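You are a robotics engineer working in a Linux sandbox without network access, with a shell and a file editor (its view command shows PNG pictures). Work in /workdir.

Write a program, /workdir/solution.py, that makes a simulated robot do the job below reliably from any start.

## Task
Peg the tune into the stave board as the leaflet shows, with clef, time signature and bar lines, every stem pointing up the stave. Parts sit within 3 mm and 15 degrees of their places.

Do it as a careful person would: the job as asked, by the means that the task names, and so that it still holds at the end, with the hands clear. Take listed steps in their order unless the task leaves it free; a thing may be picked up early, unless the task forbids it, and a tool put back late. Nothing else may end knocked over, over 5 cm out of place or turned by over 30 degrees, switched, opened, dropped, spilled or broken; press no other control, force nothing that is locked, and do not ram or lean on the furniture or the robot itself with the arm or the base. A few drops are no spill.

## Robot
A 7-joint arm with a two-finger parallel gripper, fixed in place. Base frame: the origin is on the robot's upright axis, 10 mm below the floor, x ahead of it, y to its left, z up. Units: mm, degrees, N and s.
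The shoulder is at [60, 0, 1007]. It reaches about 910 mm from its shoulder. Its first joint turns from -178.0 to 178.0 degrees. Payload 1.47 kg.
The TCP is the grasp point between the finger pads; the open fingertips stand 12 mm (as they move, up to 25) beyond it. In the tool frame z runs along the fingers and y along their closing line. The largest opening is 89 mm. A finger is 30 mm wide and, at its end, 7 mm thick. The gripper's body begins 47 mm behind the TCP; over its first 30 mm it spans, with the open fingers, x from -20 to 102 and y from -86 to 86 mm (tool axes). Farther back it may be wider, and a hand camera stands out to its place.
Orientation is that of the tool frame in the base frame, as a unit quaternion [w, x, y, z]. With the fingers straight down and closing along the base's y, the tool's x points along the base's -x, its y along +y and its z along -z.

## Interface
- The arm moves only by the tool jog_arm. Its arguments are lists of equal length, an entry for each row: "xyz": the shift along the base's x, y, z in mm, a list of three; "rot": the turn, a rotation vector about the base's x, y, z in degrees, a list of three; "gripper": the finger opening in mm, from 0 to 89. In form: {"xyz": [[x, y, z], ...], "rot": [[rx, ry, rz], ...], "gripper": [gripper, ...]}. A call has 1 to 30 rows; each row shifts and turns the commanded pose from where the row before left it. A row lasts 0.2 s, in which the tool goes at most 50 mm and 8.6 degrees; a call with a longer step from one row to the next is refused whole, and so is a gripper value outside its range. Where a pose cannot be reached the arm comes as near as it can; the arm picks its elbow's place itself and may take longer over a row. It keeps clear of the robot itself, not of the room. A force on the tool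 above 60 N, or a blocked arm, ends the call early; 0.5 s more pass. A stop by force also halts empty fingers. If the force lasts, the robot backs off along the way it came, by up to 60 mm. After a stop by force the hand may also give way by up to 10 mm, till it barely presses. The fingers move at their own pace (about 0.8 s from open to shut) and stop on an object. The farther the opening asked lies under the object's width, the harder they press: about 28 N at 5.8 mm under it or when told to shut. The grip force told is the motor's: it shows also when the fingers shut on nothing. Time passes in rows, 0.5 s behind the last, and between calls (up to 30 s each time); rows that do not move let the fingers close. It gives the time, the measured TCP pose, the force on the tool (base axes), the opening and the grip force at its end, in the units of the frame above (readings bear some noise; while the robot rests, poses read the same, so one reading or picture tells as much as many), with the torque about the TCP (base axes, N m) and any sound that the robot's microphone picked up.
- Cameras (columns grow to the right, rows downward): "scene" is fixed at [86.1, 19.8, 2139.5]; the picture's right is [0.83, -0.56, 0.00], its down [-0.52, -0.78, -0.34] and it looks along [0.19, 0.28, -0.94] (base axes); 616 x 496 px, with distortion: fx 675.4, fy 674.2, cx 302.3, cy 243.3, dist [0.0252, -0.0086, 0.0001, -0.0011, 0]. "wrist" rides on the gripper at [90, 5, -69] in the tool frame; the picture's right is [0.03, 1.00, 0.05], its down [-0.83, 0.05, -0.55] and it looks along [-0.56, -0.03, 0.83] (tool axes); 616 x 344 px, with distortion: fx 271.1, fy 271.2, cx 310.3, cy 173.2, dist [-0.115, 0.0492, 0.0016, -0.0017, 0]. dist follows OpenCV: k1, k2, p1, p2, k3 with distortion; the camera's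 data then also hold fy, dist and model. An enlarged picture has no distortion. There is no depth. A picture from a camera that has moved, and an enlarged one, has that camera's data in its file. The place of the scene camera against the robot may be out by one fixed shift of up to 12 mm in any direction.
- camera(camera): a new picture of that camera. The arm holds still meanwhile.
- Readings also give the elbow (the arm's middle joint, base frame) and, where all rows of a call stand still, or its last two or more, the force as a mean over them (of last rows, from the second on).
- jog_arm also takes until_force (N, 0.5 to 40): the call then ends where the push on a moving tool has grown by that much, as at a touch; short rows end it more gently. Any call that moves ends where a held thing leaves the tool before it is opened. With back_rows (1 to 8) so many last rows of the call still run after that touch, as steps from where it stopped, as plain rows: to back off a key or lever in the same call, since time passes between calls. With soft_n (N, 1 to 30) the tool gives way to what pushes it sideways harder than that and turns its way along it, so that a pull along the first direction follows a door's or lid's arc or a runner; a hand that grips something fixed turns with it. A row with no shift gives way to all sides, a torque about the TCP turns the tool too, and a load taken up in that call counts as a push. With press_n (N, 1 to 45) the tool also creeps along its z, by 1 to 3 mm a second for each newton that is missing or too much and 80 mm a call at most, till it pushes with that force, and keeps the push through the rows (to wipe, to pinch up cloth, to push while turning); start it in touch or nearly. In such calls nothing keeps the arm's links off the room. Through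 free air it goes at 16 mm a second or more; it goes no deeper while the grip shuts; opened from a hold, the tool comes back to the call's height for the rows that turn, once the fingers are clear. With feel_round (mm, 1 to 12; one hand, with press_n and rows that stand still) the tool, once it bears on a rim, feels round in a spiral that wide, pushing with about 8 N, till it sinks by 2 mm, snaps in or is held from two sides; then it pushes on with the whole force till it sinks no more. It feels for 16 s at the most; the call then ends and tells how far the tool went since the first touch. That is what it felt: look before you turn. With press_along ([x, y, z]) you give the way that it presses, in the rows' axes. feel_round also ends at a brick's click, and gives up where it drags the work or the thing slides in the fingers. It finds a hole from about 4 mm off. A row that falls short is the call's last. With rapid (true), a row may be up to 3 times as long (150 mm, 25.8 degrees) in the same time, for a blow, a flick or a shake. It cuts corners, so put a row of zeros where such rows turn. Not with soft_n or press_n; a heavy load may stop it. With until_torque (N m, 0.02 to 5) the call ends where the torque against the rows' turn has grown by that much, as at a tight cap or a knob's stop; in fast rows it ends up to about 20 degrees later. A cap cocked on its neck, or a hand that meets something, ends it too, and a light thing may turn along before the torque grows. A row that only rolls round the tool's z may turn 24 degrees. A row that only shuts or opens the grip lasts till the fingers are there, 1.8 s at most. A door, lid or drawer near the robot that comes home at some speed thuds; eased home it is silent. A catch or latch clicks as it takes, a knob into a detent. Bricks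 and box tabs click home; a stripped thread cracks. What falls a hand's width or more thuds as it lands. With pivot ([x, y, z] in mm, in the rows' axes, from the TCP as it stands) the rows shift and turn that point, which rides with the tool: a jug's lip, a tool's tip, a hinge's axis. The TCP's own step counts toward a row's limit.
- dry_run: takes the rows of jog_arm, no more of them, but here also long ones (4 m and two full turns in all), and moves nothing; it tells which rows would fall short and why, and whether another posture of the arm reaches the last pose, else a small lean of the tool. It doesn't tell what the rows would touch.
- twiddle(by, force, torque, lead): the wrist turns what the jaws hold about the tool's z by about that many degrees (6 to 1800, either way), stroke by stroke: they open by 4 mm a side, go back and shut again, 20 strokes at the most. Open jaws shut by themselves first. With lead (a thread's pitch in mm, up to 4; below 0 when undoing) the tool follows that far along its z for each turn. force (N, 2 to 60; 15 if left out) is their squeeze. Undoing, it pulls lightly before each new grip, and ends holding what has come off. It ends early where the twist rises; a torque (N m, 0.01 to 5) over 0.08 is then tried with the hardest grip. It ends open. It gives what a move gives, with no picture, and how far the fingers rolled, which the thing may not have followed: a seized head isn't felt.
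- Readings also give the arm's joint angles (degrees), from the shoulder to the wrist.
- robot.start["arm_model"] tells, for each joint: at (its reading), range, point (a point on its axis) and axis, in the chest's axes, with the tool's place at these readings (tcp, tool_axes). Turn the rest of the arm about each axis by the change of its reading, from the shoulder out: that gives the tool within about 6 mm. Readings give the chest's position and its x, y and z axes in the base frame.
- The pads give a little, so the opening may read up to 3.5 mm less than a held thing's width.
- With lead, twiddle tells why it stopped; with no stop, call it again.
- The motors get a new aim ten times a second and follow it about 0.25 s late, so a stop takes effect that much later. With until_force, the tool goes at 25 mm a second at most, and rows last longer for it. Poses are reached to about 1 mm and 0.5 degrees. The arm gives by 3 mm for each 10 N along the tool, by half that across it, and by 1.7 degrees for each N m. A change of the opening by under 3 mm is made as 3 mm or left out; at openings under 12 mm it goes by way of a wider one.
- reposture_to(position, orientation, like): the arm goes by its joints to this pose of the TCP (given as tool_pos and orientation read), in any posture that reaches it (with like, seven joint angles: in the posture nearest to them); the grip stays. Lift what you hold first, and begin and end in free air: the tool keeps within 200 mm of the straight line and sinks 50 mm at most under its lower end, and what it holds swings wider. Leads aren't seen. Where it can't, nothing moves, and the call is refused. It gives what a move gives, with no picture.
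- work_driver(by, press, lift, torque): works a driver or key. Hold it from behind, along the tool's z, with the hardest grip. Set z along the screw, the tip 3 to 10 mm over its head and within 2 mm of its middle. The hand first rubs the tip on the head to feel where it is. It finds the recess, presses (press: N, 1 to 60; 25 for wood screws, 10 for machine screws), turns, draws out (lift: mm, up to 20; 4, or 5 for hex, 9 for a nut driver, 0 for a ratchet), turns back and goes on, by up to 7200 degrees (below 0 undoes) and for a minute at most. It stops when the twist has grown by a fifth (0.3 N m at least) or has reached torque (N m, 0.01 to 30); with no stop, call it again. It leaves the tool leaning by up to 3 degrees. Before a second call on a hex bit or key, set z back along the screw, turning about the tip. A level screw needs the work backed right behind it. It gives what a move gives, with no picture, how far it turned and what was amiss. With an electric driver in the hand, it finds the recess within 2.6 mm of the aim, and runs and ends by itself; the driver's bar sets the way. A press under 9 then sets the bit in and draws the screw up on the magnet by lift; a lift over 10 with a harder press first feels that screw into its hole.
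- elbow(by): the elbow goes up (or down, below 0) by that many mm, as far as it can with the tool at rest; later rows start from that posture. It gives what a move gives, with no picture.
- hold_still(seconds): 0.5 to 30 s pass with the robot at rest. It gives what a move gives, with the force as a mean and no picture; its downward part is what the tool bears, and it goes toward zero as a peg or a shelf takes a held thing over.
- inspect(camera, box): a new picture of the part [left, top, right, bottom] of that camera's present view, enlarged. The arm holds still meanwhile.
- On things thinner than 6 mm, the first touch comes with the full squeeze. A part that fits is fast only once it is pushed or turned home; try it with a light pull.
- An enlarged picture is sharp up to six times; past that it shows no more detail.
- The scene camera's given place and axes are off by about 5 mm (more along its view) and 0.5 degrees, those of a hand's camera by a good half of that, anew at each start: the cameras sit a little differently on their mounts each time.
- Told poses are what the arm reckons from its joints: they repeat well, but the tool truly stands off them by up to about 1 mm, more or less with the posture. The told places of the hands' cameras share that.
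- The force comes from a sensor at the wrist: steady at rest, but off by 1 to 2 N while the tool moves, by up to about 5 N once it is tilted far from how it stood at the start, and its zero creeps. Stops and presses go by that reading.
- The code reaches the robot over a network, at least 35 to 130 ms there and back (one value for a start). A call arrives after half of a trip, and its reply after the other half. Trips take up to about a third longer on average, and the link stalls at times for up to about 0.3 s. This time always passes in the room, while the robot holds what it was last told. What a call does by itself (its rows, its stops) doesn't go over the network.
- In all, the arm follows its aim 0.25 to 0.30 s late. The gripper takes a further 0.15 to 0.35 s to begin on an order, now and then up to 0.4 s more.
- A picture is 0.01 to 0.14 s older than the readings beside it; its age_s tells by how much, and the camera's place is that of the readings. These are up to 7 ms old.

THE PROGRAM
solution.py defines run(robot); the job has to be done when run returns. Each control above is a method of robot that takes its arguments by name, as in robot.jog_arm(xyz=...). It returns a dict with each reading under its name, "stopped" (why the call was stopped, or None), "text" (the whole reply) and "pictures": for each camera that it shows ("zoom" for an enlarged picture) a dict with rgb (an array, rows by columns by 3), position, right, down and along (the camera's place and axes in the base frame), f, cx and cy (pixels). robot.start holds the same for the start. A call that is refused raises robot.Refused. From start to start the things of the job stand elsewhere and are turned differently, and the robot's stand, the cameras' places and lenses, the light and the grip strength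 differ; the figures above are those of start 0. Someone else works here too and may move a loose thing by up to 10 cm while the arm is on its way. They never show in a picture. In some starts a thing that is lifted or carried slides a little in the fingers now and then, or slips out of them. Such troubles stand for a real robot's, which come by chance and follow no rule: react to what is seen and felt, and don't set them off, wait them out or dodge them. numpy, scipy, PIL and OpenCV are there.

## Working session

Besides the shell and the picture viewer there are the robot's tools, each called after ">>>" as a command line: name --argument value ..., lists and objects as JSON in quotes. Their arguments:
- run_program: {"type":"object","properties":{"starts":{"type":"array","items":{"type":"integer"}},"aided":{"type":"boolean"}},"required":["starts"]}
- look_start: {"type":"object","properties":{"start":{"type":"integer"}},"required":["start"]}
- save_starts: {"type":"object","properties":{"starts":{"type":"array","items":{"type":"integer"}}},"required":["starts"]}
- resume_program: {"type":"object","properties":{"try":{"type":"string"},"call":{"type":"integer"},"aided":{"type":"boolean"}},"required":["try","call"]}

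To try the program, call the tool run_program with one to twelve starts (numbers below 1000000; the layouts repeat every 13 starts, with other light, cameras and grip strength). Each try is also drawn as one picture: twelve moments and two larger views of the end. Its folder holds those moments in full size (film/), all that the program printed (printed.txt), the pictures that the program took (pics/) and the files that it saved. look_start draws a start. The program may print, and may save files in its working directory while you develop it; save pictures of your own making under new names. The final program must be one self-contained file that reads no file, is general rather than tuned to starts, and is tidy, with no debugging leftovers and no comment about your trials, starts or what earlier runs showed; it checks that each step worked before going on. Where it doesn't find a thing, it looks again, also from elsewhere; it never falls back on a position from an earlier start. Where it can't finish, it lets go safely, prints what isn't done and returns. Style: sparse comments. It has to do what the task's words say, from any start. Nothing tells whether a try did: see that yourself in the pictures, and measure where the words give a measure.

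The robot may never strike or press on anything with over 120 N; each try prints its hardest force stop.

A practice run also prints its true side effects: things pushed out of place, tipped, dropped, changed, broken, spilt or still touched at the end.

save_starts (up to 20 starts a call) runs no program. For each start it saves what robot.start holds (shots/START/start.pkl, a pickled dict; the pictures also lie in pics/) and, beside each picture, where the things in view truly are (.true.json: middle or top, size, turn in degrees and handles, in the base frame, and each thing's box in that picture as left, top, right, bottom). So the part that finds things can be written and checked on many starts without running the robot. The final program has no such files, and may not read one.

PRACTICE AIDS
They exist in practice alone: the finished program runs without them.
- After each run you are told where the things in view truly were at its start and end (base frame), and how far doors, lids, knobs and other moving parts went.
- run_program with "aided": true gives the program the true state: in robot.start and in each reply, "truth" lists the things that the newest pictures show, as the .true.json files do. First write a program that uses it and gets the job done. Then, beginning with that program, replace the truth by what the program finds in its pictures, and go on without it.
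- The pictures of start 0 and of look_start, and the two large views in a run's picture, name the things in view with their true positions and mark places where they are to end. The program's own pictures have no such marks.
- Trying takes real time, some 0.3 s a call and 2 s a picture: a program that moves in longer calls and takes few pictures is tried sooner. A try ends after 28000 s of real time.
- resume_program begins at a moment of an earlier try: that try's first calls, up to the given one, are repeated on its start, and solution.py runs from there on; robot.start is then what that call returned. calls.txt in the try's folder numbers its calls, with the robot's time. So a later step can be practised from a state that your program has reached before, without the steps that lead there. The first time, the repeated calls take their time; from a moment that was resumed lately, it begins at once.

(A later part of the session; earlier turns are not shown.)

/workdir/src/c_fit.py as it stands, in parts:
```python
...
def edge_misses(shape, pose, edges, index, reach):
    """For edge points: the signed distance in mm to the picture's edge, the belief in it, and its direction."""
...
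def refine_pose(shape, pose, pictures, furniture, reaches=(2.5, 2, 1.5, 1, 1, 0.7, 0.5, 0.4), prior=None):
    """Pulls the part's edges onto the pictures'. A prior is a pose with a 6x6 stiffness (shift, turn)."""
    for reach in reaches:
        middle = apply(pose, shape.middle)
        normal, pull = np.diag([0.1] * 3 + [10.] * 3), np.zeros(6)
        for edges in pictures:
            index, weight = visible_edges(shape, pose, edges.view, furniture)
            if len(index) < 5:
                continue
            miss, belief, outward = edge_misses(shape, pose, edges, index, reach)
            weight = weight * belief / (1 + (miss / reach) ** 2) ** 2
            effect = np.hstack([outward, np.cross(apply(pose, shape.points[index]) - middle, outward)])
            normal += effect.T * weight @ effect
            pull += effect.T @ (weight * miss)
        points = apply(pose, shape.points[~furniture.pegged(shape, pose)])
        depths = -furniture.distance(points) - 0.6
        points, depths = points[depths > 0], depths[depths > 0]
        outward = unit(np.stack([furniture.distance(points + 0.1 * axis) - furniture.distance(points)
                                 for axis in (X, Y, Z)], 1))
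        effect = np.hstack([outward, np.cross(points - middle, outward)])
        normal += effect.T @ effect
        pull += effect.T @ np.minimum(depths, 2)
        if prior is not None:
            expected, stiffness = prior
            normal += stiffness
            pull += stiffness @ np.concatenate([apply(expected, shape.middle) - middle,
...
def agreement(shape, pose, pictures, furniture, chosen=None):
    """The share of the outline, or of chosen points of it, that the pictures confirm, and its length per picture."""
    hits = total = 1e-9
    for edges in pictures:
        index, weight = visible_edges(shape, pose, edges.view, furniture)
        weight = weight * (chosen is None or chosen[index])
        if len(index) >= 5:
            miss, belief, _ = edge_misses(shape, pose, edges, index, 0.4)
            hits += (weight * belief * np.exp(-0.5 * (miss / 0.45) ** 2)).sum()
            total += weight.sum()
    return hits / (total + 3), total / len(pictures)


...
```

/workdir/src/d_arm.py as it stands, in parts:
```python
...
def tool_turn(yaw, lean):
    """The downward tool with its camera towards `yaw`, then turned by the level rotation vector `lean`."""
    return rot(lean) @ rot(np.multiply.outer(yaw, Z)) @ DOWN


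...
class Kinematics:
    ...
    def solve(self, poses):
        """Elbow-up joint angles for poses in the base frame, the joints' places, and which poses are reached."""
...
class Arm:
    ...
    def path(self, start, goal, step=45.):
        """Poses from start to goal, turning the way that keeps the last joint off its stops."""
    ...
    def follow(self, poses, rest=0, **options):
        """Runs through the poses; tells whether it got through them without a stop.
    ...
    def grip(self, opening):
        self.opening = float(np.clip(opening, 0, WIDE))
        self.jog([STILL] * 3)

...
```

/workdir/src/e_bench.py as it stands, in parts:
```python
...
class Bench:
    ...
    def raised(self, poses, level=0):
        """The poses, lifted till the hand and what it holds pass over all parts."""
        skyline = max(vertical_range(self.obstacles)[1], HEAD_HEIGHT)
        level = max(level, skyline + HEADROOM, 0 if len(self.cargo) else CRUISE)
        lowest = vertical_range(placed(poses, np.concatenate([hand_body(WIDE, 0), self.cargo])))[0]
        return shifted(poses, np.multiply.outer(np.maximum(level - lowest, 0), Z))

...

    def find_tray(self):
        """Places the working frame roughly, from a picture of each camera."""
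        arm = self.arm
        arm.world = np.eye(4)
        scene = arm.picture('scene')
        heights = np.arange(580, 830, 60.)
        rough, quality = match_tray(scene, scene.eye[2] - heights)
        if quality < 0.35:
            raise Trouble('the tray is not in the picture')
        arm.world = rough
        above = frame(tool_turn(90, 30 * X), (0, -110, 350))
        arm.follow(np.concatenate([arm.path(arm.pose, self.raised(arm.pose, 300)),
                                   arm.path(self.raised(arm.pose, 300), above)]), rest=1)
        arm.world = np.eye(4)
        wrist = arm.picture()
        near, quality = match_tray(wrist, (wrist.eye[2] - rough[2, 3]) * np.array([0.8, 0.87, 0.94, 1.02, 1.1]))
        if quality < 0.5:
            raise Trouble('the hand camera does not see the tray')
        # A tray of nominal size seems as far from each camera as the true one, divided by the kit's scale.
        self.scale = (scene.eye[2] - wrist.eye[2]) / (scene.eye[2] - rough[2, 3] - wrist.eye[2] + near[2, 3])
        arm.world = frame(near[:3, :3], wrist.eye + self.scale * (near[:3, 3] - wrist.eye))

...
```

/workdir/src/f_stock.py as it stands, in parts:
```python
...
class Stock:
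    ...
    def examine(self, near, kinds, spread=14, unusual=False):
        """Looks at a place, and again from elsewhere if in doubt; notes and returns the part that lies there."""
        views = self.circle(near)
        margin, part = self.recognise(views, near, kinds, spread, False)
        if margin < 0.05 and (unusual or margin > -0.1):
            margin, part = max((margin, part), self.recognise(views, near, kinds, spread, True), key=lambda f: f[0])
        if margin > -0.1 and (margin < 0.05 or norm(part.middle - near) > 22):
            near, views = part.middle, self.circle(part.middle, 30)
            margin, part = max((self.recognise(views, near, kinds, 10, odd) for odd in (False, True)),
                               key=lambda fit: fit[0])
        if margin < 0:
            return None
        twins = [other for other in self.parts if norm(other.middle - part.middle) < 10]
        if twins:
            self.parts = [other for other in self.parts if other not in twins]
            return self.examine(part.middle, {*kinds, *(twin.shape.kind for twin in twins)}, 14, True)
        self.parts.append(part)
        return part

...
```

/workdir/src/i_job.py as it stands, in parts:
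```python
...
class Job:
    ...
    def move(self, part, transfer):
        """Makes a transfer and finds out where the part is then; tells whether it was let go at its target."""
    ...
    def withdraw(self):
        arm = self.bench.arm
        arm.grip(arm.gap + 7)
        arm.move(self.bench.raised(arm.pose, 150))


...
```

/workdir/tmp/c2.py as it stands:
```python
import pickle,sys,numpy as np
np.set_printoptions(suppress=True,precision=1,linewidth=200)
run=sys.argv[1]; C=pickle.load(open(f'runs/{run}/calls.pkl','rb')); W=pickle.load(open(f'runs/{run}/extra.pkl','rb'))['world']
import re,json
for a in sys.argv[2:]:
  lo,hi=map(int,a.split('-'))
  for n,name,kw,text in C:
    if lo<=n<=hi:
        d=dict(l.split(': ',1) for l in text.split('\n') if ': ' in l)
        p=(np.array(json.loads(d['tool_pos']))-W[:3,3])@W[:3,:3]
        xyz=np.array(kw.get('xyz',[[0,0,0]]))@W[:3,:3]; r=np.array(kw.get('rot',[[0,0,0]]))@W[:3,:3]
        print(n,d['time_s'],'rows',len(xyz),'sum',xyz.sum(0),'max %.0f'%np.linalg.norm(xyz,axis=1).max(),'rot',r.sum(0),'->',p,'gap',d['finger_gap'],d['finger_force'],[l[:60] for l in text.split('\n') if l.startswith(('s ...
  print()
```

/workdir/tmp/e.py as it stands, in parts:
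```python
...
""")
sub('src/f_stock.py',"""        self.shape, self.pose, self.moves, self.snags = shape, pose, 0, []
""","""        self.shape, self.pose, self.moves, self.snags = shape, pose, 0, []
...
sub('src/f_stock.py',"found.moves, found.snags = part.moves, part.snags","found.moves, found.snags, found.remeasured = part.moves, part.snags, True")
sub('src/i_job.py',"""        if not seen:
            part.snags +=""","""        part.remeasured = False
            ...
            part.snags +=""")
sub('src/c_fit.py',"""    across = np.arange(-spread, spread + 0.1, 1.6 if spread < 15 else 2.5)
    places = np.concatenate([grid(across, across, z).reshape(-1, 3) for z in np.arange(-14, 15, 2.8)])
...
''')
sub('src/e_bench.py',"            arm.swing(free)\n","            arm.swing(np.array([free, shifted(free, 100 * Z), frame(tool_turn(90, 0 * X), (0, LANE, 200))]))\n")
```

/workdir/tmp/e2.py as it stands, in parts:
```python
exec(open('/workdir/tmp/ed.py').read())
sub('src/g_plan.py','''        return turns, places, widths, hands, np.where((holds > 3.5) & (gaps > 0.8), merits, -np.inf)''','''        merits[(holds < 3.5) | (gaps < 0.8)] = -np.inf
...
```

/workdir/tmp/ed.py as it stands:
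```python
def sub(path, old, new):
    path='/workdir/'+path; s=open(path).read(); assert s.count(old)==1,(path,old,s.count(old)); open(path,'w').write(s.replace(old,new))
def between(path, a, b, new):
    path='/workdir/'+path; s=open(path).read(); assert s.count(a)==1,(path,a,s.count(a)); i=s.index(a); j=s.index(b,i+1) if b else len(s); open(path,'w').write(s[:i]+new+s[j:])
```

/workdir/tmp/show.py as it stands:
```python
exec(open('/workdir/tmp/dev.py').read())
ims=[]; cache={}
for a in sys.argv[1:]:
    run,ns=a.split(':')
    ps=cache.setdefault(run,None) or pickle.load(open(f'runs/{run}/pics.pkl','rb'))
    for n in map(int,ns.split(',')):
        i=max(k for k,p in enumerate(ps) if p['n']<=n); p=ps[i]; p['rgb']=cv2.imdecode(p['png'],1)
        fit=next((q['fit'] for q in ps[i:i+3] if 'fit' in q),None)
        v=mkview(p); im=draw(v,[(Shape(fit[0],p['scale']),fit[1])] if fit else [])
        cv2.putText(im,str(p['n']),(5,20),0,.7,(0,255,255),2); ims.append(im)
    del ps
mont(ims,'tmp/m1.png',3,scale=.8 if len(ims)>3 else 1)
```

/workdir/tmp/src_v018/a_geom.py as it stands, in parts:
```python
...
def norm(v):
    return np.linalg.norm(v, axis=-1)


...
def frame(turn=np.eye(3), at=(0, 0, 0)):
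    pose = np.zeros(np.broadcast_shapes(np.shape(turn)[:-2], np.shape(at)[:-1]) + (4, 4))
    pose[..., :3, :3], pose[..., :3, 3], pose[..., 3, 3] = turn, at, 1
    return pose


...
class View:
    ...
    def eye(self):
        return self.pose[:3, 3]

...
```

```bash
cd /workdir && cat > tmp/e1.py <<'EOF'
exec(open('/workdir/tmp/ed.py').read())
between('src/c_fit.py',"        weight = weight * (chosen is None or chosen[index])\n","    return hits / (total + 3)",'''        if len(index) < 5:
            continue
        miss, belief, outward = edge_misses(shape, pose, edges, index, 0.4)
        play = np.zeros(3)
        for _ in range(3):
            trust = weight * belief / (1 + ((miss - outward @ play) / 0.6) ** 2) ** 2
            play = np.linalg.solve(outward.T * trust @ outward + 3 * np.eye(3), outward.T @ (trust * miss))
        weight = weight * (chosen is None or chosen[index])
        hits += (weight * belief * np.exp(-0.5 * ((miss - outward @ play) / 0.45) ** 2)).sum()
        total += weight.sum()
''')
sub('src/f_stock.py',"""                               key=lambda fit: fit[0])
        if margin < 0:
""","""                               key=lambda fit: fit[0])
            if part and norm(part.middle - near) < 1.5:
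                margin += 0.05
        if margin < 0:
""")
sub('src/e_bench.py',"""        above = frame(tool_turn(90, 30 * X), (0, -110, 350))
        arm.follow(np.concatenate([arm.path(arm.pose, self.raised(arm.pose, 300)),
                                   arm.path(self.raised(arm.pose, 300), above)]), rest=1)
""","""        self.stand_back()
""")
sub('src/e_bench.py',"""    def find_tray(self):
""","""    def stand_back(self):
        \"\"\"Goes high above the rack, from where the hand camera sees the whole tray.\"\"\"
        arm, high = self.arm, self.raised(self.arm.pose, 300)
        above = frame(tool_turn(90, 30 * X), (0, -110, 350))
        arm.follow(np.concatenate([arm.path(arm.pose, high), arm.path(high, above)]), rest=1)

    def find_tray(self):
""")
sub('src/i_job.py',"""        arm = self.bench.arm
        arm.grip(arm.gap + 7)
        arm.move(self.bench.raised(arm.pose, 150))
""","""        self.bench.arm.grip(self.bench.arm.gap + 7)
        if self.slots:
            self.bench.stand_back()
""")
EOF
python3 tmp/e1.py; sh mk.sh; for s in 82 79 72 73 75; do echo; echo $s $(grep -c "press 4" runs/020_start$s/log.txt) $(grep -c "press 9" runs/020_start$s/log.txt) $(grep -c "press 8" runs/020_start$s/log.txt); grep -E "PRINT|END|heard|searched|blocked|REVIEW" runs/020_start$s/log.txt | cut -c1-150; done
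```

```text
lint ok

82 2 0 0
searched () {} missing {} t 361.0
searched () {'thorough': True} missing {} t 361.0
PRINT Another go at a half note: the fingers did not shut on the part.
REVIEW open [] c0.74 t0.80 q0.77 q0.78 q0.78 q0.79 b0.77 h0.79 h0.78 b0.79 q0.78 q0.78 q0.76 q0.78 b0.79 w0.70
PRINT The tune is pegged in.
END calls 677 pics 194 t 1274.9 cpu 134 real 1019 rss 590

79 2 1 1
searched () {} missing {} t 406.9
searched () {'thorough': True} missing {} t 406.9
REVIEW open [] c0.69 t0.82 q0.76 q0.76 q0.77 q0.76 b0.75 h0.74 h0.75 b0.70 q0.74 q0.74 q0.76 q0.77 b0.71 w0.66
PRINT The tune is pegged in.
END calls 647 pics 187 t 1232.6 cpu 117 real 983 rss 433

72 8 2 2
searched () {} missing {} t 341.9
searched () {'thorough': True} missing {} t 341.9
PRINT Another go at a quarter note: the fingers did not shut on the part.
REVIEW open [] c0.72 t0.82 q0.76/y-5 q0.76 q0.76 q0.76 b0.76 h0.76 h0.76 b0.68 q0.74 q0.75 q0.76 q0.74 b0.71 w0.68
PRINT The tune is pegged in.
END calls 833 pics 230 t 1612.0 cpu 174 real 1372 rss 558

73 7 2 1
searched () {} missing {} t 426.7
searched () {'thorough': True} missing {} t 426.7
PRINT Another go at a bar line: the part has left the fingers.
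PRINT Another go at a quarter note: the part has left the fingers.
PRINT Another go at a quarter note: the part has left the fingers.
REVIEW open [] c0.70 t0.82 q0.80 q0.80 q0.79 q0.82 b0.77 h0.75 h0.76/y-3 b0.77 q0.77 q0.76 q0.80 q0.81 b0.78 w0.71
PRINT The tune is pegged in.
END calls 866 pics 246 t 1627.9 cpu 206 real 1411 rss 457

75 4 4 3
searched () {} missing {} t 420.9
searched () {'thorough': True} missing {} t 420.9
PRINT Another go at a bar line: the part has left the fingers.
PRINT Another go at a quarter note: the part has left the fingers.
searched () {} missing {} t 1035.8
PRINT Another go at a quarter note: the part has left the fingers.
REVIEW open ['the half note in column 8', 'the quarter note in column 6', 'the quarter note in column 5'] t0.82/y28 q0.65/y75 h0.62/y9 b0.70 h0.69 q0.
searched () {} missing {} t 1253.8
searched () {} missing {} t 1627.5
REVIEW open [] c0.68 t0.76 q0.69 q0.73 q0.71 q0.71 b0.72 h0.73 h0.74 b0.71 q0.75 q0.73 q0.75 q0.73 b0.69 w0.65
PRINT The tune is pegged in.
END calls 1064 pics 345 t 2015.0 cpu 281 real 1702 rss 544
```

```bash
cd /workdir && grep -B4 -A3 "PRINT Another" runs/020_start75/log.txt | cut -c1-175; echo; grep -B4 -A4 "PRINT Another" runs/020_start72/log.txt | cut -c1-175
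```

```text
CHOOSE #217 t453 open15 ba(323,-25,-2) t0 y3 u41 mv0 SEAT m9.9 w4.6 phi0 0>0 sh0.0 x177,4 0s
  see  #220 0.66 [-0.1 -0.1  0.2] [0 1 0] gap 12.4 
   #224 jog_ 463.0 {'until_force': 25} [323.24 -26.13  39.94] F [-0.1  0.   0.2] gap 0.0 22.8 [23, 42, 4, 87, -3, 51, -23]  stopped in row 5: the held thing left the tool; the
  TROUBLE take #224 the part has left the fingers
PRINT Another go at a bar line: the part has left the fingers.
 board #232 [-0.05 -0.28] -0.07 tray [ 0. -0.] -0.00
 exam #238 [323 -25 -11] ba+0.05 -> ba(323,-25,-3) t2 y2 u3 2s
CHOOSE #238 t484 open15 ba(323,-25,-3) t2 y2 u3 mv1 SEAT m8.8 w4.6 phi0 15>14 sh0.0 x177,4 0s
--
CHOOSE #488 t933 open7 qu(-15,-216,-10) t91 y178 u-179 mv0 LAY m9.6 w13.7 phi-80 -11>-11 sh0.0 x315,-176 6s
  see  #491 0.84 [ 0.3 -0.1 -0.2] [0 1 0] gap 20.7 
   #498 jog_ 958.1  [ 76.86 -96.58  66.34] F [-0.7 -0.1  0.7] gap 7.1 0.0 [44, 22, 6, 114, -7, 49, -33]  stopped in row 21: the held thing left the tool; the commanded pose is
  TROUBLE travel #498 the part has left the fingers
PRINT Another go at a quarter note: the part has left the fingers.
 board #506 [0.23 1.66] 0.20 tray [ 0. -0.] -0.00
 exam #512 [ 77 -98 -11] --1.00 --1.00 -> None 6s
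 exam #548 [ 18 -86 -12] qu+0.02 qu+0.02 qu+0.11 qu+0.11 -> qu(24,-81,-12) t180 y86 u175 11s
--
CHOOSE #548 t1036 open7 qu(-319,-242,-19) t90 y-142 u180 mv0 LAY m8.3 w14.1 phi-90 0>0 sh0.0 x315,-176 7s
  see  #551 0.80 [0.2 0.8 0.1] [0 0 0] gap 20.7 
   #557 jog_ 1069.6  [ -17.72 -104.46   60.34] F [-0.5  0.1  0.3] gap 8.5 0.2 [101, 28, -44, 118, 27, 45, -34]  stopped in row 30: the held thing left the tool; the commanded 
  TROUBLE travel #557 the part has left the fingers
PRINT Another go at a quarter note: the part has left the fingers.
 board #565 [0.08 1.61] 0.17 tray [ 0. -0.] -0.00
 exam #572 [ -13 -114  -11] qu+0.06 -> qu(-12,-103,-11) t90 y76 u-18 2s
 board #578 [0.18 1.72] 0.25 tray [ 0. -0.] -0.00

 exam #702 [-194    5    6] ti+0.17 -> ti(-195,5,6) t0 y0 u166 2s
CHOOSE #702 t1360 open1 qu(-400,5,-19) t90 y142 u-7 mv0 LAY m-12.0 w18.2 phi83 35>35 sh0.0 x-226,-155 5s
  see  #705 0.78 [ 0.5 -0.  -0. ] [ 0 -1  0] gap 25.6 
  TROUBLE take #708 the fingers did not shut on the part
PRINT Another go at a quarter note: the fingers did not shut on the part.
 board #716 [-0.01  0.68] -0.06 tray [-0.  0.] -0.00
 exam #723 [-399    5  -19] qu+0.22 -> qu(-397,7,-19) t90 y161 u-17 3s
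CHOOSE #723 t1402 open1 qu(-397,7,-19) t90 y161 u-17 mv1 LAY m-4.2 w15.5 phi-109 -29>-29 sh0.0 x-226,-155 9s
  see  #727 0.84 [-0.1 -0.3  0.5] [0 0 0] gap 22.0 
```

>>> run_program --starts '[87,100,78,80,81,84,92]'

```text
start 87: the program ran to its end; ended at 1356 s after 725 calls; force stops 0; side effects: none; picture: runs/021_start87/film.png
truly, at the start (base frame, mm): quarter note middle [-29.0, 515.0, 729.0], turned 101.0 degrees; quarter note middle [-22.0, 616.0, 730.0], turned 2.0 degrees; quarter note middle [226.0, 224.0, 734.0], turned -49.0 degrees; quarter note middle [73.0, 398.0, 733.0], turned 36.0 degrees; half note middle [440.0, 240.0, 739.0], turned -29.0 degrees; half note middle [124.0, 517.0, 739.0], turned -42.0 degrees; quarter note middle [138.0, 318.0, 731.0], turned 28.0 degrees; quarter note middle [424.0, 58.0, 724.0], turned 103.0 degrees; quarter note middle [571.0, 75.0, 733.0], turned -14.0 degrees; quarter note middle [331.0, 130.0, 730.0], turned 131.0 degrees; whole note middle [11.0, 546.0, 742.0], turned 44.0 degrees; treble clef middle [586.0, 213.0, 743.0], turned 138.0 degrees; time signature middle [75.0, 684.0, 733.0], turned 77.0 degrees; bar line middle [149.0, 606.0, 744.0], turned 138.0 degrees; bar line middle [174.0, 583.0, 744.0], turned 138.0 degrees; bar line middle [627.0, 156.0, 742.0], turned 140.0 degrees
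truly, at the end (base frame, mm): quarter note middle [264.0, 521.0, 751.0], turned -45.0 degrees; quarter note middle [308.0, 481.0, 751.0], turned -43.0 degrees; quarter note middle [429.0, 373.0, 751.0], turned -41.0 degrees; quarter note middle [479.0, 340.0, 751.0], turned -42.0 degrees; half note middle [397.0, 414.0, 751.0], turned -43.0 degrees; half note middle [381.0, 441.0, 751.0], turned -42.0 degrees; quarter note middle [336.0, 469.0, 751.0], turned -42.0 degrees; quarter note middle [286.0, 502.0, 751.0], turned -42.0 degrees; quarter note middle [501.0, 321.0, 751.0], turned -42.0 degrees; quarter note middle [463.0, 367.0, 751.0], turned -42.0 degrees; whole note middle [521.0, 265.0, 751.0], turned -43.0 degrees; treble clef middle [223.0, 570.0, 750.0], turned -42.0 degrees; time signature middle [245.0, 550.0, 750.0], turned -42.0 degrees; bar line middle [355.0, 451.0, 751.0], turned 138.0 degrees; bar line middle [416.0, 397.0, 751.0], turned 138.0 degrees; bar line middle [520.0, 303.0, 751.0], turned 138.0 degrees

start 100: the simulator could not run this start; take another

start 78: the program ran to its end; ended at 2309 s after 1174 calls; force stops 0; side effects: none; picture: runs/021_start78/film.png
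truly, at the start (base frame, mm): quarter note middle [118.0, 586.0, 753.0], turned -37.0 degrees; quarter note middle [-13.0, 673.0, 739.0], turned 6.0 degrees; quarter note middle [267.0, 334.0, 739.0], turned 16.0 degrees; quarter note middle [149.0, 492.0, 751.0], turned -176.0 degrees; half note middle [553.0, 298.0, 747.0], turned 128.0 degrees; half note middle [235.0, 417.0, 736.0], turned 52.0 degrees; quarter note middle [245.0, 564.0, 752.0], turned -165.0 degrees; quarter note middle [307.0, 528.0, 747.0], turned 159.0 degrees; quarter note middle [699.0, 203.0, 739.0], turned -119.0 degrees; quarter note middle [621.0, 149.0, 750.0], turned 127.0 degrees; whole note middle [53.0, 555.0, 742.0], turned -101.0 degrees; treble clef middle [658.0, 322.0, 752.0], turned -42.0 degrees; time signature middle [135.0, 791.0, 741.0], turned -28.0 degrees; bar line middle [201.0, 728.0, 753.0], turned 138.0 degrees; bar line middle [227.0, 704.0, 753.0], turned 139.0 degrees; bar line middle [697.0, 287.0, 753.0], turned 138.0 degrees
truly, at the end (base frame, mm): quarter note middle [546.0, 454.0, 761.0], turned -42.0 degrees; quarter note middle [321.0, 641.0, 761.0], turned -41.0 degrees; quarter note middle [493.0, 487.0, 761.0], turned -41.0 degrees; quarter note middle [366.0, 600.0, 761.0], turned -40.0 degrees; half note middle [460.0, 530.0, 761.0], turned -42.0 degrees; half note middle [443.0, 557.0, 761.0], turned -43.0 degrees; quarter note middle [569.0, 433.0, 761.0], turned -41.0 degrees; quarter note middle [396.0, 587.0, 761.0], turned -42.0 degrees; quarter note middle [529.0, 481.0, 761.0], turned -41.0 degrees; quarter note middle [344.0, 621.0, 761.0], turned -42.0 degrees; whole note middle [590.0, 375.0, 761.0], turned 139.0 degrees; treble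 clef middle [278.0, 692.0, 760.0], turned -41.0 degrees; time signature middle [301.0, 671.0, 760.0], turned -42.0 degrees; bar line middle [416.0, 569.0, 761.0], turned 138.0 degrees; bar line middle [480.0, 513.0, 761.0], turned 138.0 degrees; bar line middle [589.0, 415.0, 761.0], turned 139.0 degrees

start 80: the simulator could not run this start; take another

start 81: the simulator could not run this start; take another

start 84: the program ran to its end; ended at 1414 s after 720 calls; force stops 0; side effects: none; picture: runs/021_start84/film.png
truly, at the start (base frame, mm): quarter note middle [480.0, 378.0, 730.0], turned -25.0 degrees; quarter note middle [303.0, -53.0, 731.0], turned -16.0 degrees; half note middle [401.0, -229.0, 735.0], turned 108.0 degrees; half note middle [463.0, 442.0, 721.0], turned -75.0 degrees; quarter note middle [262.0, -297.0, 725.0], turned -35.0 degrees; quarter note middle [295.0, -130.0, 724.0], turned -12.0 degrees; quarter note middle [430.0, -135.0, 723.0], turned -94.0 degrees; quarter note middle [372.0, -334.0, 735.0], turned -15.0 degrees; whole note middle [457.0, 209.0, 733.0], turned -45.0 degrees; treble clef middle [498.0, -306.0, 734.0], turned 84.0 degrees; time signature middle [361.0, 403.0, 723.0], turned -53.0 degrees; bar line middle [561.0, 318.0, 735.0], turned 84.0 degrees; bar line middle [557.0, 282.0, 735.0], turned -96.0 degrees; bar line middle [487.0, -373.0, 735.0], turned -123.0 degrees; stave tune work board middle [479.0, 4.0, 722.0], turned -96.0 degrees; stave board middle [548.0, -3.0, 730.0], turned -96.0 degrees
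truly, at the end (base frame, mm): quarter note middle [558.0, 135.0, 743.0], turned -96.0 degrees; quarter note middle [537.0, -69.0, 743.0], turned -96.0 degrees; quarter note middle [561.0, 71.0, 743.0], turned -96.0 degrees; quarter note middle [554.0, 102.0, 743.0], turned -99.0 degrees; half note middle [552.0, -15.0, 743.0], turned -95.0 degrees; half note middle [565.0, 14.0, 743.0], turned -97.0 degrees; quarter note middle [553.0, -104.0, 743.0], turned -99.0 degrees; quarter note middle [540.0, -134.0, 743.0], turned -96.0 degrees; quarter note middle [561.0, 167.0, 743.0], turned -96.0 degrees; quarter note middle [537.0, -165.0, 743.0], turned -97.0 degrees; whole note middle [502.0, -217.0, 743.0], turned -97.0 degrees; treble clef middle [577.0, 232.0, 742.0], turned -96.0 degrees; time signature middle [574.0, 201.0, 742.0], turned -96.0 degrees; bar line middle [558.0, 43.0, 743.0], turned 84.0 degrees; bar line middle [549.0, -43.0, 743.0], turned -96.0 degrees; bar line middle [534.0, -193.0, 743.0], turned -96.0 degrees

start 92: the program ran to its end; ended at 1811 s after 935 calls; force stops 0; side effects: none; picture: runs/021_start92/film.png
truly, at the start (base frame, mm): quarter note middle [210.0, 698.0, 729.0], turned 20.0 degrees; quarter note middle [243.0, 245.0, 741.0], turned -10.0 degrees; quarter note middle [48.0, 501.0, 740.0], turned 2.0 degrees; quarter note middle [480.0, 219.0, 740.0], turned -53.0 degrees; half note middle [430.0, 18.0, 735.0], turned 21.0 degrees; half note middle [132.0, 388.0, 749.0], turned 1.0 degrees; quarter note middle [325.0, 207.0, 745.0], turned 11.0 degrees; quarter note middle [386.0, 102.0, 735.0], turned 78.0 degrees; quarter note middle [393.0, 82.0, 732.0], turned 31.0 degrees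; quarter note middle [540.0, -23.0, 744.0], turned -87.0 degrees; whole note middle [140.0, 655.0, 735.0], turned 122.0 degrees; treble clef middle [625.0, 153.0, 745.0], turned 130.0 degrees; time signature middle [160.0, 550.0, 743.0], turned -160.0 degrees; bar line middle [226.0, 604.0, 746.0], turned 131.0 degrees; bar line middle [249.0, 577.0, 746.0], turned 131.0 degrees; bar line middle [659.0, 114.0, 746.0], turned 131.0 degrees
truly, at the end (base frame, mm): quarter note middle [353.0, 482.0, 753.0], turned -49.0 degrees; quarter note middle [373.0, 459.0, 753.0], turned -49.0 degrees; quarter note middle [484.0, 334.0, 753.0], turned -49.0 degrees; quarter note middle [518.0, 323.0, 753.0], turned -50.0 degrees; half note middle [456.0, 380.0, 753.0], turned -49.0 degrees; half note middle [444.0, 408.0, 753.0], turned -52.0 degrees; quarter note middle [531.0, 295.0, 753.0], turned -48.0 degrees; quarter note middle [400.0, 442.0, 753.0], turned -49.0 degrees; quarter note middle [551.0, 272.0, 753.0], turned -49.0 degrees; quarter note middle [333.0, 505.0, 753.0], turned -48.0 degrees; whole note middle [564.0, 214.0, 753.0], turned 131.0 degrees; treble clef middle [298.0, 559.0, 752.0], turned -49.0 degrees; time signature middle [318.0, 537.0, 752.0], turned -49.0 degrees; bar line middle [418.0, 423.0, 753.0], turned 131.0 degrees; bar line middle [473.0, 360.0, 753.0], turned 131.0 degrees; bar line middle [568.0, 252.0, 753.0], turned 132.0 degrees
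```

```bash
cd /workdir && for s in 87 78 84 92; do echo; echo $s $(grep -c "press 4" runs/021_start$s/log.txt) $(grep -c "press 9" runs/021_start$s/log.txt) $(grep -c "press 8" runs/021_start$s/log.txt); grep -E "PRINT|END|heard|searched|blocked|REVIEW" runs/021_start$s/log.txt | cut -c1-130; done; grep -E "CHOOSE|TROUB|exam|board" runs/021_start78/log.txt | sed -n '/CHOOSE/,$p' | cut -c1-125
```

```text
87 8 4 1
searched () {} missing {} t 378.1
searched () {'thorough': True} missing {} t 378.1
PRINT Another go at a quarter note: the part has moved.
searched () {} missing {} t 912.1
REVIEW open [] c0.71 t0.83 q0.78 q0.82 q0.81 q0.82 b0.80 h0.79 h0.80 b0.80 q0.83 q0.83 q0.82 q0.81 b0.80 w0.73
PRINT The tune is pegged in.
END calls 725 pics 209 t 1356.4 cpu 168 real 1442 rss 479

78 11 7 4
searched () {} missing {} t 337.0
searched () {'thorough': True} missing {} t 337.0
PRINT Another go at a quarter note: the part has left the fingers.
PRINT Another go at a quarter note: the part has left the fingers.
REVIEW open ['the quarter note in column 14', 'the quarter note in column 11', 'the half note in column 8'] q0.77/y-61 t0.89/y14 q
searched () {} missing {} t 1096.2
PRINT Another go at a quarter note: the part has left the fingers.
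PRINT Another go at a quarter note: the part has left the fingers.
searched () {} missing {} t 1943.7
searched () {} missing {} t 2091.3
REVIEW open [] c0.79 t0.83 q0.71 q0.71 q0.68 q0.74 b0.75 h0.77 h0.76 b0.77 q0.76 q0.75 q0.73 q0.72 b0.77 w0.70
PRINT The tune is pegged in.
END calls 1174 pics 355 t 2308.9 cpu 347 real 2367 rss 534

84 10 4 2
searched () {} missing {} t 392.3
searched () {'thorough': True} missing {} t 392.3
PRINT Another go at a quarter note: the part has left the fingers.
PRINT Another go at a quarter note: the part has moved.
REVIEW open [] c0.75 t0.79 q0.77 q0.77 q0.81/y-3 q0.78 b0.81 h0.76 h0.79 b0.82 q0.80 q0.81/y-4 q0.80 q0.79 b0.71 w0.68
PRINT The tune is pegged in.
END calls 720 pics 201 t 1413.6 cpu 152 real 1440 rss 436

92 8 2 1
searched () {} missing {} t 384.1
searched () {'thorough': True} missing {} t 384.1
PRINT Another go at a quarter note: the part has left the fingers.
searched () {} missing {} t 614.1
PRINT Another go at a quarter note: the part has left the fingers.
REVIEW open ['the quarter note in column 14'] c0.70 t0.85 q0.79 q0.80 q0.81 q0.81 b0.78 h0.79/y-3 h0.79 b0.79 q0.80 q0.82 q0.81 q0
REVIEW open [] c0.73 t0.87 q0.79 q0.81 q0.81 q0.81 b0.78 h0.78/y-3 h0.79 b0.78 q0.80 q0.81 q0.81 q0.79 b0.72 w0.72
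PRINT The tune is pegged in.
END calls 935 pics 271 t 1811.0 cpu 204 real 1889 rss 469
CHOOSE #171 t337 open16 wh(-309,-246,-11) t0 y-60 u132 mv0 SEAT m10.3 w18.3 phi-159 0>0 sh0.0 x211,-24 1s
CHOOSE #190 t379 open15 ba(351,-19,0) t0 y0 u-113 mv0 SEAT m10.2 w4.8 phi0 0>0 sh0.0 x184,4 0s
CHOOSE #209 t406 open14 qu(-188,-102,-3) t3 y-123 u81 mv0 SEAT m9.8 w14.1 phi110 -6>-4 sh0.0 x157,-14 1s
CHOOSE #226 t434 open13 qu(-279,-200,-1) t1 y5 u71 mv0 SEAT m10.0 w14.1 phi-69 1>0 sh0.0 x126,-14 1s
CHOOSE #241 t463 open12 qu(415,-99,-19) t91 y10 u-180 mv0 LAY m9.4 w14.2 phi-80 -9>9 sh0.0 x-303,-186 2s
CHOOSE #257 t496 open12 qu(-303,-195,1) t90 y-91 u180 mv1 SEAT m6.2 w14.6 phi-90 -34>54 sh0.0 x95,-4 0s
 board #288 [ 0.15 -0.48] -0.20 tray [-0. -0.] 0.00
 exam #294 [95 -7  8] qu+0.15 -> qu(96,-6,8) t0 y1 u-63 2s
CHOOSE #294 t560 open11 qu(4,-251,-20) t91 y147 u-180 mv0 LAY m8.2 w14.2 phi100 9>10 sh0.0 x-303,-186 4s
CHOOSE #310 t599 open11 qu(-303,-194,1) t92 y-90 u-180 mv1 SEAT m5.8 w14.6 phi-90 -31>59 sh0.0 x65,-24 0s
 board #335 [ 0.26 -0.37] -0.16 tray [-0. -0.] 0.00
 exam #341 [ 65 -25   8] qu+0.10 -> qu(66,-18,8) t89 y-164 u-17 2s
CHOOSE #341 t657 open11 ba(-278,-19,-0) t0 y1 u-4 mv0 SEAT m9.7 w4.8 phi0 9>9 sh0.0 x38,4 2s
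CHOOSE #359 t691 open10 ha(216,-107,-11) t91 y-104 u-179 mv0 LAY m9.8 w14.2 phi100 9>10 sh0.0 x-303,-186 3s
CHOOSE #375 t720 open10 ha(-304,-194,1) t91 y-91 u-180 mv1 SEAT m6.2 w14.2 phi-80 -36>54 sh0.0 x11,-14 1s
CHOOSE #394 t762 open9 ba(-313,-19,-0) t0 y-180 u-2 mv0 SEAT m9.7 w4.8 phi180 10>9 sh0.0 x-46,4 3s
CHOOSE #410 t790 open8 qu(-118,-109,-11) t92 y-74 u-179 mv0 LAY m9.7 w14.2 phi100 9>10 sh0.0 x-303,-186 8s
CHOOSE #425 t822 open8 qu(-303,-195,1) t92 y-90 u180 mv1 SEAT m5.1 w14.2 phi-80 -33>59 sh0.0 x-73,-14 4s
CHOOSE #442 t863 open7 qu(-186,-213,-11) t91 y136 u168 mv0 LAY m3.6 w5.4 phi-90 -12>0 sh0.0 x-303,-186 9s
  TROUBLE travel #450 the part has left the fingers
 board #458 [ 0.44 -0.16] -0.16 tray [-0. -0.] 0.00
 exam #464 [-297 -102  -12] qu-0.00 qu+0.14 -> qu(-284,-90,-12) t180 y126 u-27 7s
CHOOSE #464 t917 open7 qu(-427,-185,-20) t91 y134 u-180 mv0 LAY m9.3 w14.2 phi-80 -9>9 sh0.0 x-303,-186 11s
  TROUBLE take #473 the part has left the fingers
 board #481 [ 0.29 -0.35] -0.20 tray [-0. -0.] 0.00
 exam #493 [-426 -185  -20] --1.00 qu+0.23 qu+0.23 qu+0.23 -> qu(-451,-166,-21) t180 y-134 u73 12s
 board #499 [ 0.28 -0.3 ] -0.18 tray [-0. -0.] 0.00
CHOOSE #560 t1096 open8 qu(158,-15,8) t1 y6 u37 mv1 SEAT m9.0 w14.2 phi-80 6>4 sh0.0 x157,-15 1s
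CHOOSE #576 t1122 open7 qu(-284,-90,-12) t179 y-29 u128 mv1 LAY m6.3 w14.1 phi-70 -4>63 sh0.0 x-131,-144 10s
 exam #599 [-139 -144    0] qu+0.18 -> qu(-137,-145,1) t92 y-179 u-180 3s
CHOOSE #599 t1174 open7 qu(-137,-145,1) t92 y-179 u-180 mv2 LAY m9.8 w14.2 phi100 9>10 sh0.0 x-303,-186 11s
CHOOSE #615 t1219 open7 qu(-303,-194,1) t91 y-91 u180 mv3 SEAT m5.9 w14.6 phi-90 -36>55 sh0.0 x-298,-182 7s
CHOOSE #630 t1258 open7 qu(-299,-182,-0) t0 y-140 u38 mv4 SEAT m10.0 w14.1 phi110 0>0 sh0.0 x-104,-24 4s
  TROUBLE take #637 the part has left the fingers
 board #645 [ 0.36 -0.08] -0.21 tray [-0. -0.] 0.00
 exam #651 [-299 -182    0] qu+0.20 -> qu(-299,-181,0) t1 y-134 u-75 3s
CHOOSE #651 t1296 open7 qu(-299,-181,0) t1 y-134 u-75 mv5 SEAT m9.6 w14.1 phi-69 -10>-9 sh0.0 x-104,-23 8s
CHOOSE #671 t1348 open6 qu(401,-171,-21) t90 y79 u140 mv0 LAY m3.9 w2.9 phi153 0>-5 sh0.0 x326,-180 8s
 exam #692 [ 334 -181    0] qu+0.19 -> qu(334,-176,1) t90 y-3 u-180 3s
CHOOSE #692 t1394 open6 qu(334,-176,1) t90 y-3 u-180 mv1 SEAT m6.2 w14.6 phi-90 -35>55 sh0.0 x297,-182 4s
CHOOSE #712 t1436 open6 qu(298,-183,-0) t0 y-20 u71 mv2 SEAT m10.0 w14.1 phi-69 0>0 sh0.0 x-134,-23 4s
CHOOSE #729 t1468 open5 cl(298,-20,-1) t0 y0 u16 mv0 SEAT m9.8 w31.2 phi0 10>9 sh0.0 x-231,5 6s
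 exam #752 [-232    5    6] cl+0.17 -> cl(-232,5,6) t1 y0 u172 3s
CHOOSE #752 t1512 open4 ti(-405,-16,-11) t0 y14 u123 mv0 SEAT m8.7 w21.2 phi0 20>19 sh0.0 x-312,-19 6s
 exam #774 [-313  -19   -1] ti+0.20 -> ti(-313,-19,-1) t1 y-0 u9 2s
CHOOSE #774 t1558 open4 ti(-313,-19,-1) t1 y-0 u9 mv1 SEAT m7.9 w77.0 phi90 9>9 sh0.0 x-200,5 6s
 board #796 [ 0.09 -0.18] -0.12 tray [-0. -0.] 0.00
 exam #802 [-201    5    7] ti+0.20 -> ti(-200,5,7) t0 y-0 u129 2s
CHOOSE #802 t1609 open3 qu(66,-18,9) t89 y-163 u-17 mv2 LAY m-0.4 w2.9 phi-36 -2>-2 sh0.0 x45,-183 8s
CHOOSE #817 t1645 open3 qu(37,-183,0) t88 y178 u-16 mv3 LAY m0.6 w15.9 phi70 4>2 sh0.0 x326,-144 10s
CHOOSE #833 t1684 open3 qu(334,-145,0) t89 y0 u-17 mv4 SEAT m4.4 w15.9 phi70 -29>59 sh0.0 x297,-182 4s
CHOOSE #855 t1725 open3 qu(297,-182,-0) t1 y-4 u-95 mv5 SEAT m9.8 w14.1 phi-69 -1>0 sh0.0 x65,-24 2s
CHOOSE #871 t1755 open2 ha(-85,-249,-19) t90 y-177 u-8 mv0 LAY m-1.0 w15.9 phi70 12>2 sh0.0 x-326,-183 5s
CHOOSE #887 t1792 open2 ha(-334,-182,1) t89 y180 u-17 mv1 SEAT m1.9 w15.9 phi70 -24>65 sh0.0 x-19,-4 2s
CHOOSE #908 t1829 open1 qu(-451,-166,-21) t179 y18 u-79 mv1 LAY m5.4 w14.1 phi-70 10>10 sh0.0 x-217,-165 4s
CHOOSE #923 t1859 open1 qu(-217,-165,-0) t179 y-57 u23 mv2 LAY m6.8 w14.1 phi-70 -5>63 sh0.0 x-131,-144 3s
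  TROUBLE travel #932 the part has left the fingers
 board #940 [ 0.51 -0.13] -0.22 tray [-0. -0.] 0.00
 exam #946 [-139 -116  -12] --1.00 --1.00 -> None 6s
 exam #976 [-132  -82  -12] qu-0.05 qu+0.12 -> qu(-135,-81,-13) t179 y60 u21 7s
CHOOSE #976 t1944 open1 qu(-135,-81,-13) t179 y60 u21 mv0 LAY m4.2 w14.6 phi-90 -6>63 sh0.0 x-12,-144 2s
 exam #1001 [ -19 -144    0] qu+0.21 -> qu(-19,-143,1) t91 y-178 u-180 2s
CHOOSE #1001 t2000 open1 qu(-19,-143,1) t91 y-178 u-180 mv1 LAY m9.8 w14.2 phi-80 -9>9 sh0.0 x326,-183 3s
 exam #1023 [ 334 -183    0] --1.00 --1.00 -> None 7s
 exam #1053 [ 372 -180  -12] qu+0.16 -> qu(373,-174,-12) t179 y114 u105 3s
CHOOSE #1053 t2091 open1 qu(373,-174,-12) t179 y114 u105 mv0 LAY m8.0 w14.1 phi-70 -15>54 sh0.0 x226,-144 3s
 exam #1077 [ 219 -144    0] qu+0.20 -> qu(225,-144,0) t90 y178 u-180 3s
CHOOSE #1077 t2141 open1 qu(225,-144,0) t90 y178 u-180 mv1 LAY m9.8 w14.2 phi-80 -9>9 sh0.0 x326,-183 3s
CHOOSE #1094 t2179 open1 qu(334,-183,1) t90 y-1 u-180 mv2 SEAT m6.2 w14.6 phi-90 -35>55 sh0.0 x297,-182 1s
CHOOSE #1112 t2210 open1 qu(298,-182,-0) t1 y-21 u65 mv3 SEAT m9.3 w14.1 phi110 0>0 sh0.0 x-165,-23 1s
CHOOSE #1130 t2245 open0 None None 0s
 board #1136 [ 0.45 -0.16] -0.11 tray [-0. -0.] 0.00
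CHOOSE #1172 t2304 open0 None None 0s
```

```bash
cd /workdir && grep -A9 "CHOOSE #310 " runs/021_start78/log.txt | cut -c1-200; python3 tmp/c2.py 021_start78 320-329 | cut -c1-200; grep -A6 "CHOOSE #1001 " runs/021_start78/log.txt | cut -c1-200; python3 tmp/c2.py 021_start78 1008-1017 | cut -c1-200; python3 tmp/show.py 021_start78:313,322,329,1004,1012,1017
```

```text
CHOOSE #310 t599 open11 qu(-303,-194,1) t92 y-90 u-180 mv1 SEAT m5.8 w14.6 phi-90 -31>59 sh0.0 x65,-24 0s
  see  #314 0.87 [-0.3 -0.   0.7] [-2  0  0] gap 21.8 
  seeH #324 0.09 [0. 0. 0.] [0 0 0] gap 13.9 
  low h0.3 F [-0.6 -0.5  0.4]
  see  #329 0.22 [0. 0. 0.] [0 0 0] gap 21.1 
 board #335 [ 0.26 -0.37] -0.16 tray [-0. -0.] 0.00
 exam #341 [ 65 -25   8] qu+0.10 -> qu(66,-18,8) t89 y-164 u-17 2s
CHOOSE #341 t657 open11 ba(-278,-19,-0) t0 y1 u-4 mv0 SEAT m9.7 w4.8 phi0 9>9 sh0.0 x38,4 2s
  see  #344 0.83 [-0.3  0.2  0.1] [1 0 0] gap 12.9 
  seeH #351 0.81 [ 0.4 -0.1  0.1] [ 1 -1  0] gap 4.8 
320 618.0 rows 5 sum [-0.2 -0.  16.9] max 3 rot [0. 0. 0.] -> [-303.9 -213.9   31. ] gap 15.0 15.8 []
321 624.6 rows 30 sum [163.9 139.1  47.2] max 14 rot [  13.9   24.6 -116.2] -> [-140.4  -73.6   78.5] gap 13.9 16.2 []
322 629.6 rows 22 sum [191.2  50.2 -12.2] max 10 rot [  83.7  -12.4 -110.4] -> [ 50.5 -23.3  66.7] gap 13.9 16.2 []
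323 631.1 rows 3 sum [  0.   -0.7 -21.8] max 7 rot [-0.2  0.1 -0. ] -> [ 50.2 -23.7  44.7] gap 13.9 16.0 []
325 633.0 rows 3 sum [ 0.3 -0.5 -4.5] max 2 rot [-0.1  0.  -0.1] -> [ 50.8 -24.2  40.5] gap 13.9 16.5 []
326 635.4 rows 9 sum [  0.1  -0.2 -12.8] max 1 rot [-0.1  0.  -0.1] -> [ 50.8 -24.3  27.8] gap 13.9 16.2 []
327 637.1 rows 3 sum [0. 0. 0.] max 0 rot [0. 0. 0.] -> [ 50.9 -24.2  27.7] gap 21.1 0.0 []
328 638.7 rows 5 sum [-26.    0.4  15.2] max 8 rot [0. 0. 0.] -> [ 24.7 -24.2  42.3] gap 21.1 0.0 []

CHOOSE #1001 t2000 open1 qu(-19,-143,1) t91 y-178 u-180 mv1 LAY m9.8 w14.2 phi-80 -9>9 sh0.0 x326,-183 3s
  see  #1004 0.83 [ 0.5 -0.2  0.2] [0 1 0] gap 20.7 
  seeH #1012 0.55 [0. 0. 0.] [0 0 0] gap 14.3 
   #1014 jog_ 2030.9 {'until_force': 3} [ 334.68 -186.28   29.03] F [-1.3 -0.1 -0.2] gap 14.3 17.1 [46, 28, -29, 118, 34, 32, 34]  stopped in row 5: touch
  low h7.8 F [-1.3 -0.1 -0.2]
  see  #1017 0.09 [0. 0. 0.] [0 0 0] gap 21.1 
 exam #1023 [ 334 -183    0] --1.00 --1.00 -> None 7s
1008 2017.1 rows 5 sum [-0.1  0.  16.8] max 3 rot [0. 0. 0.] -> [ -19.6 -139.8   37.9] gap 14.3 17.4 []
1009 2023.8 rows 30 sum [326.9  37.   23.6] max 24 rot [  20.7   -0.  -167. ] -> [ 307.1 -103.3   61. ] gap 14.3 17.2 []
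1010 2025.0 rows 3 sum [27.2  0.1 -0. ] max 14 rot [  1.5   2.4 -13.8] -> [ 334.1 -103.5   61.8] gap 14.3 16.8 []
1011 2027.8 rows 11 sum [  0.3 -83.3 -23.5] max 12 rot [-0.2  0.2 -0.1] -> [ 334.4 -186.4   38.1] gap 14.3 16.3 []
1013 2029.2 rows 3 sum [ 0.2  0.1 -4.3] max 2 rot [ 0.1 -0.1 -0.1] -> [ 334.5 -186.4   33.4] gap 14.3 16.8 []
1014 2030.9 rows 9 sum [  0.1   0.1 -12.4] max 2 rot [ 0.1 -0.1 -0.1] -> [ 334.7 -186.3   29. ] gap 14.3 17.1 ['stopped in row 5: the force on the tool changed by as much a']
1015 2032.5 rows 3 sum [0. 0. 0.] max 0 rot [0. 0. 0.] -> [ 334.7 -186.3   29. ] gap 21.1 0.0 []
1016 2034.1 rows 5 sum [-0.  -5.2 29.5] max 8 rot [0. 0. 0.] -> [ 335.4 -191.6   58.8] gap 21.1 0.1 []
```

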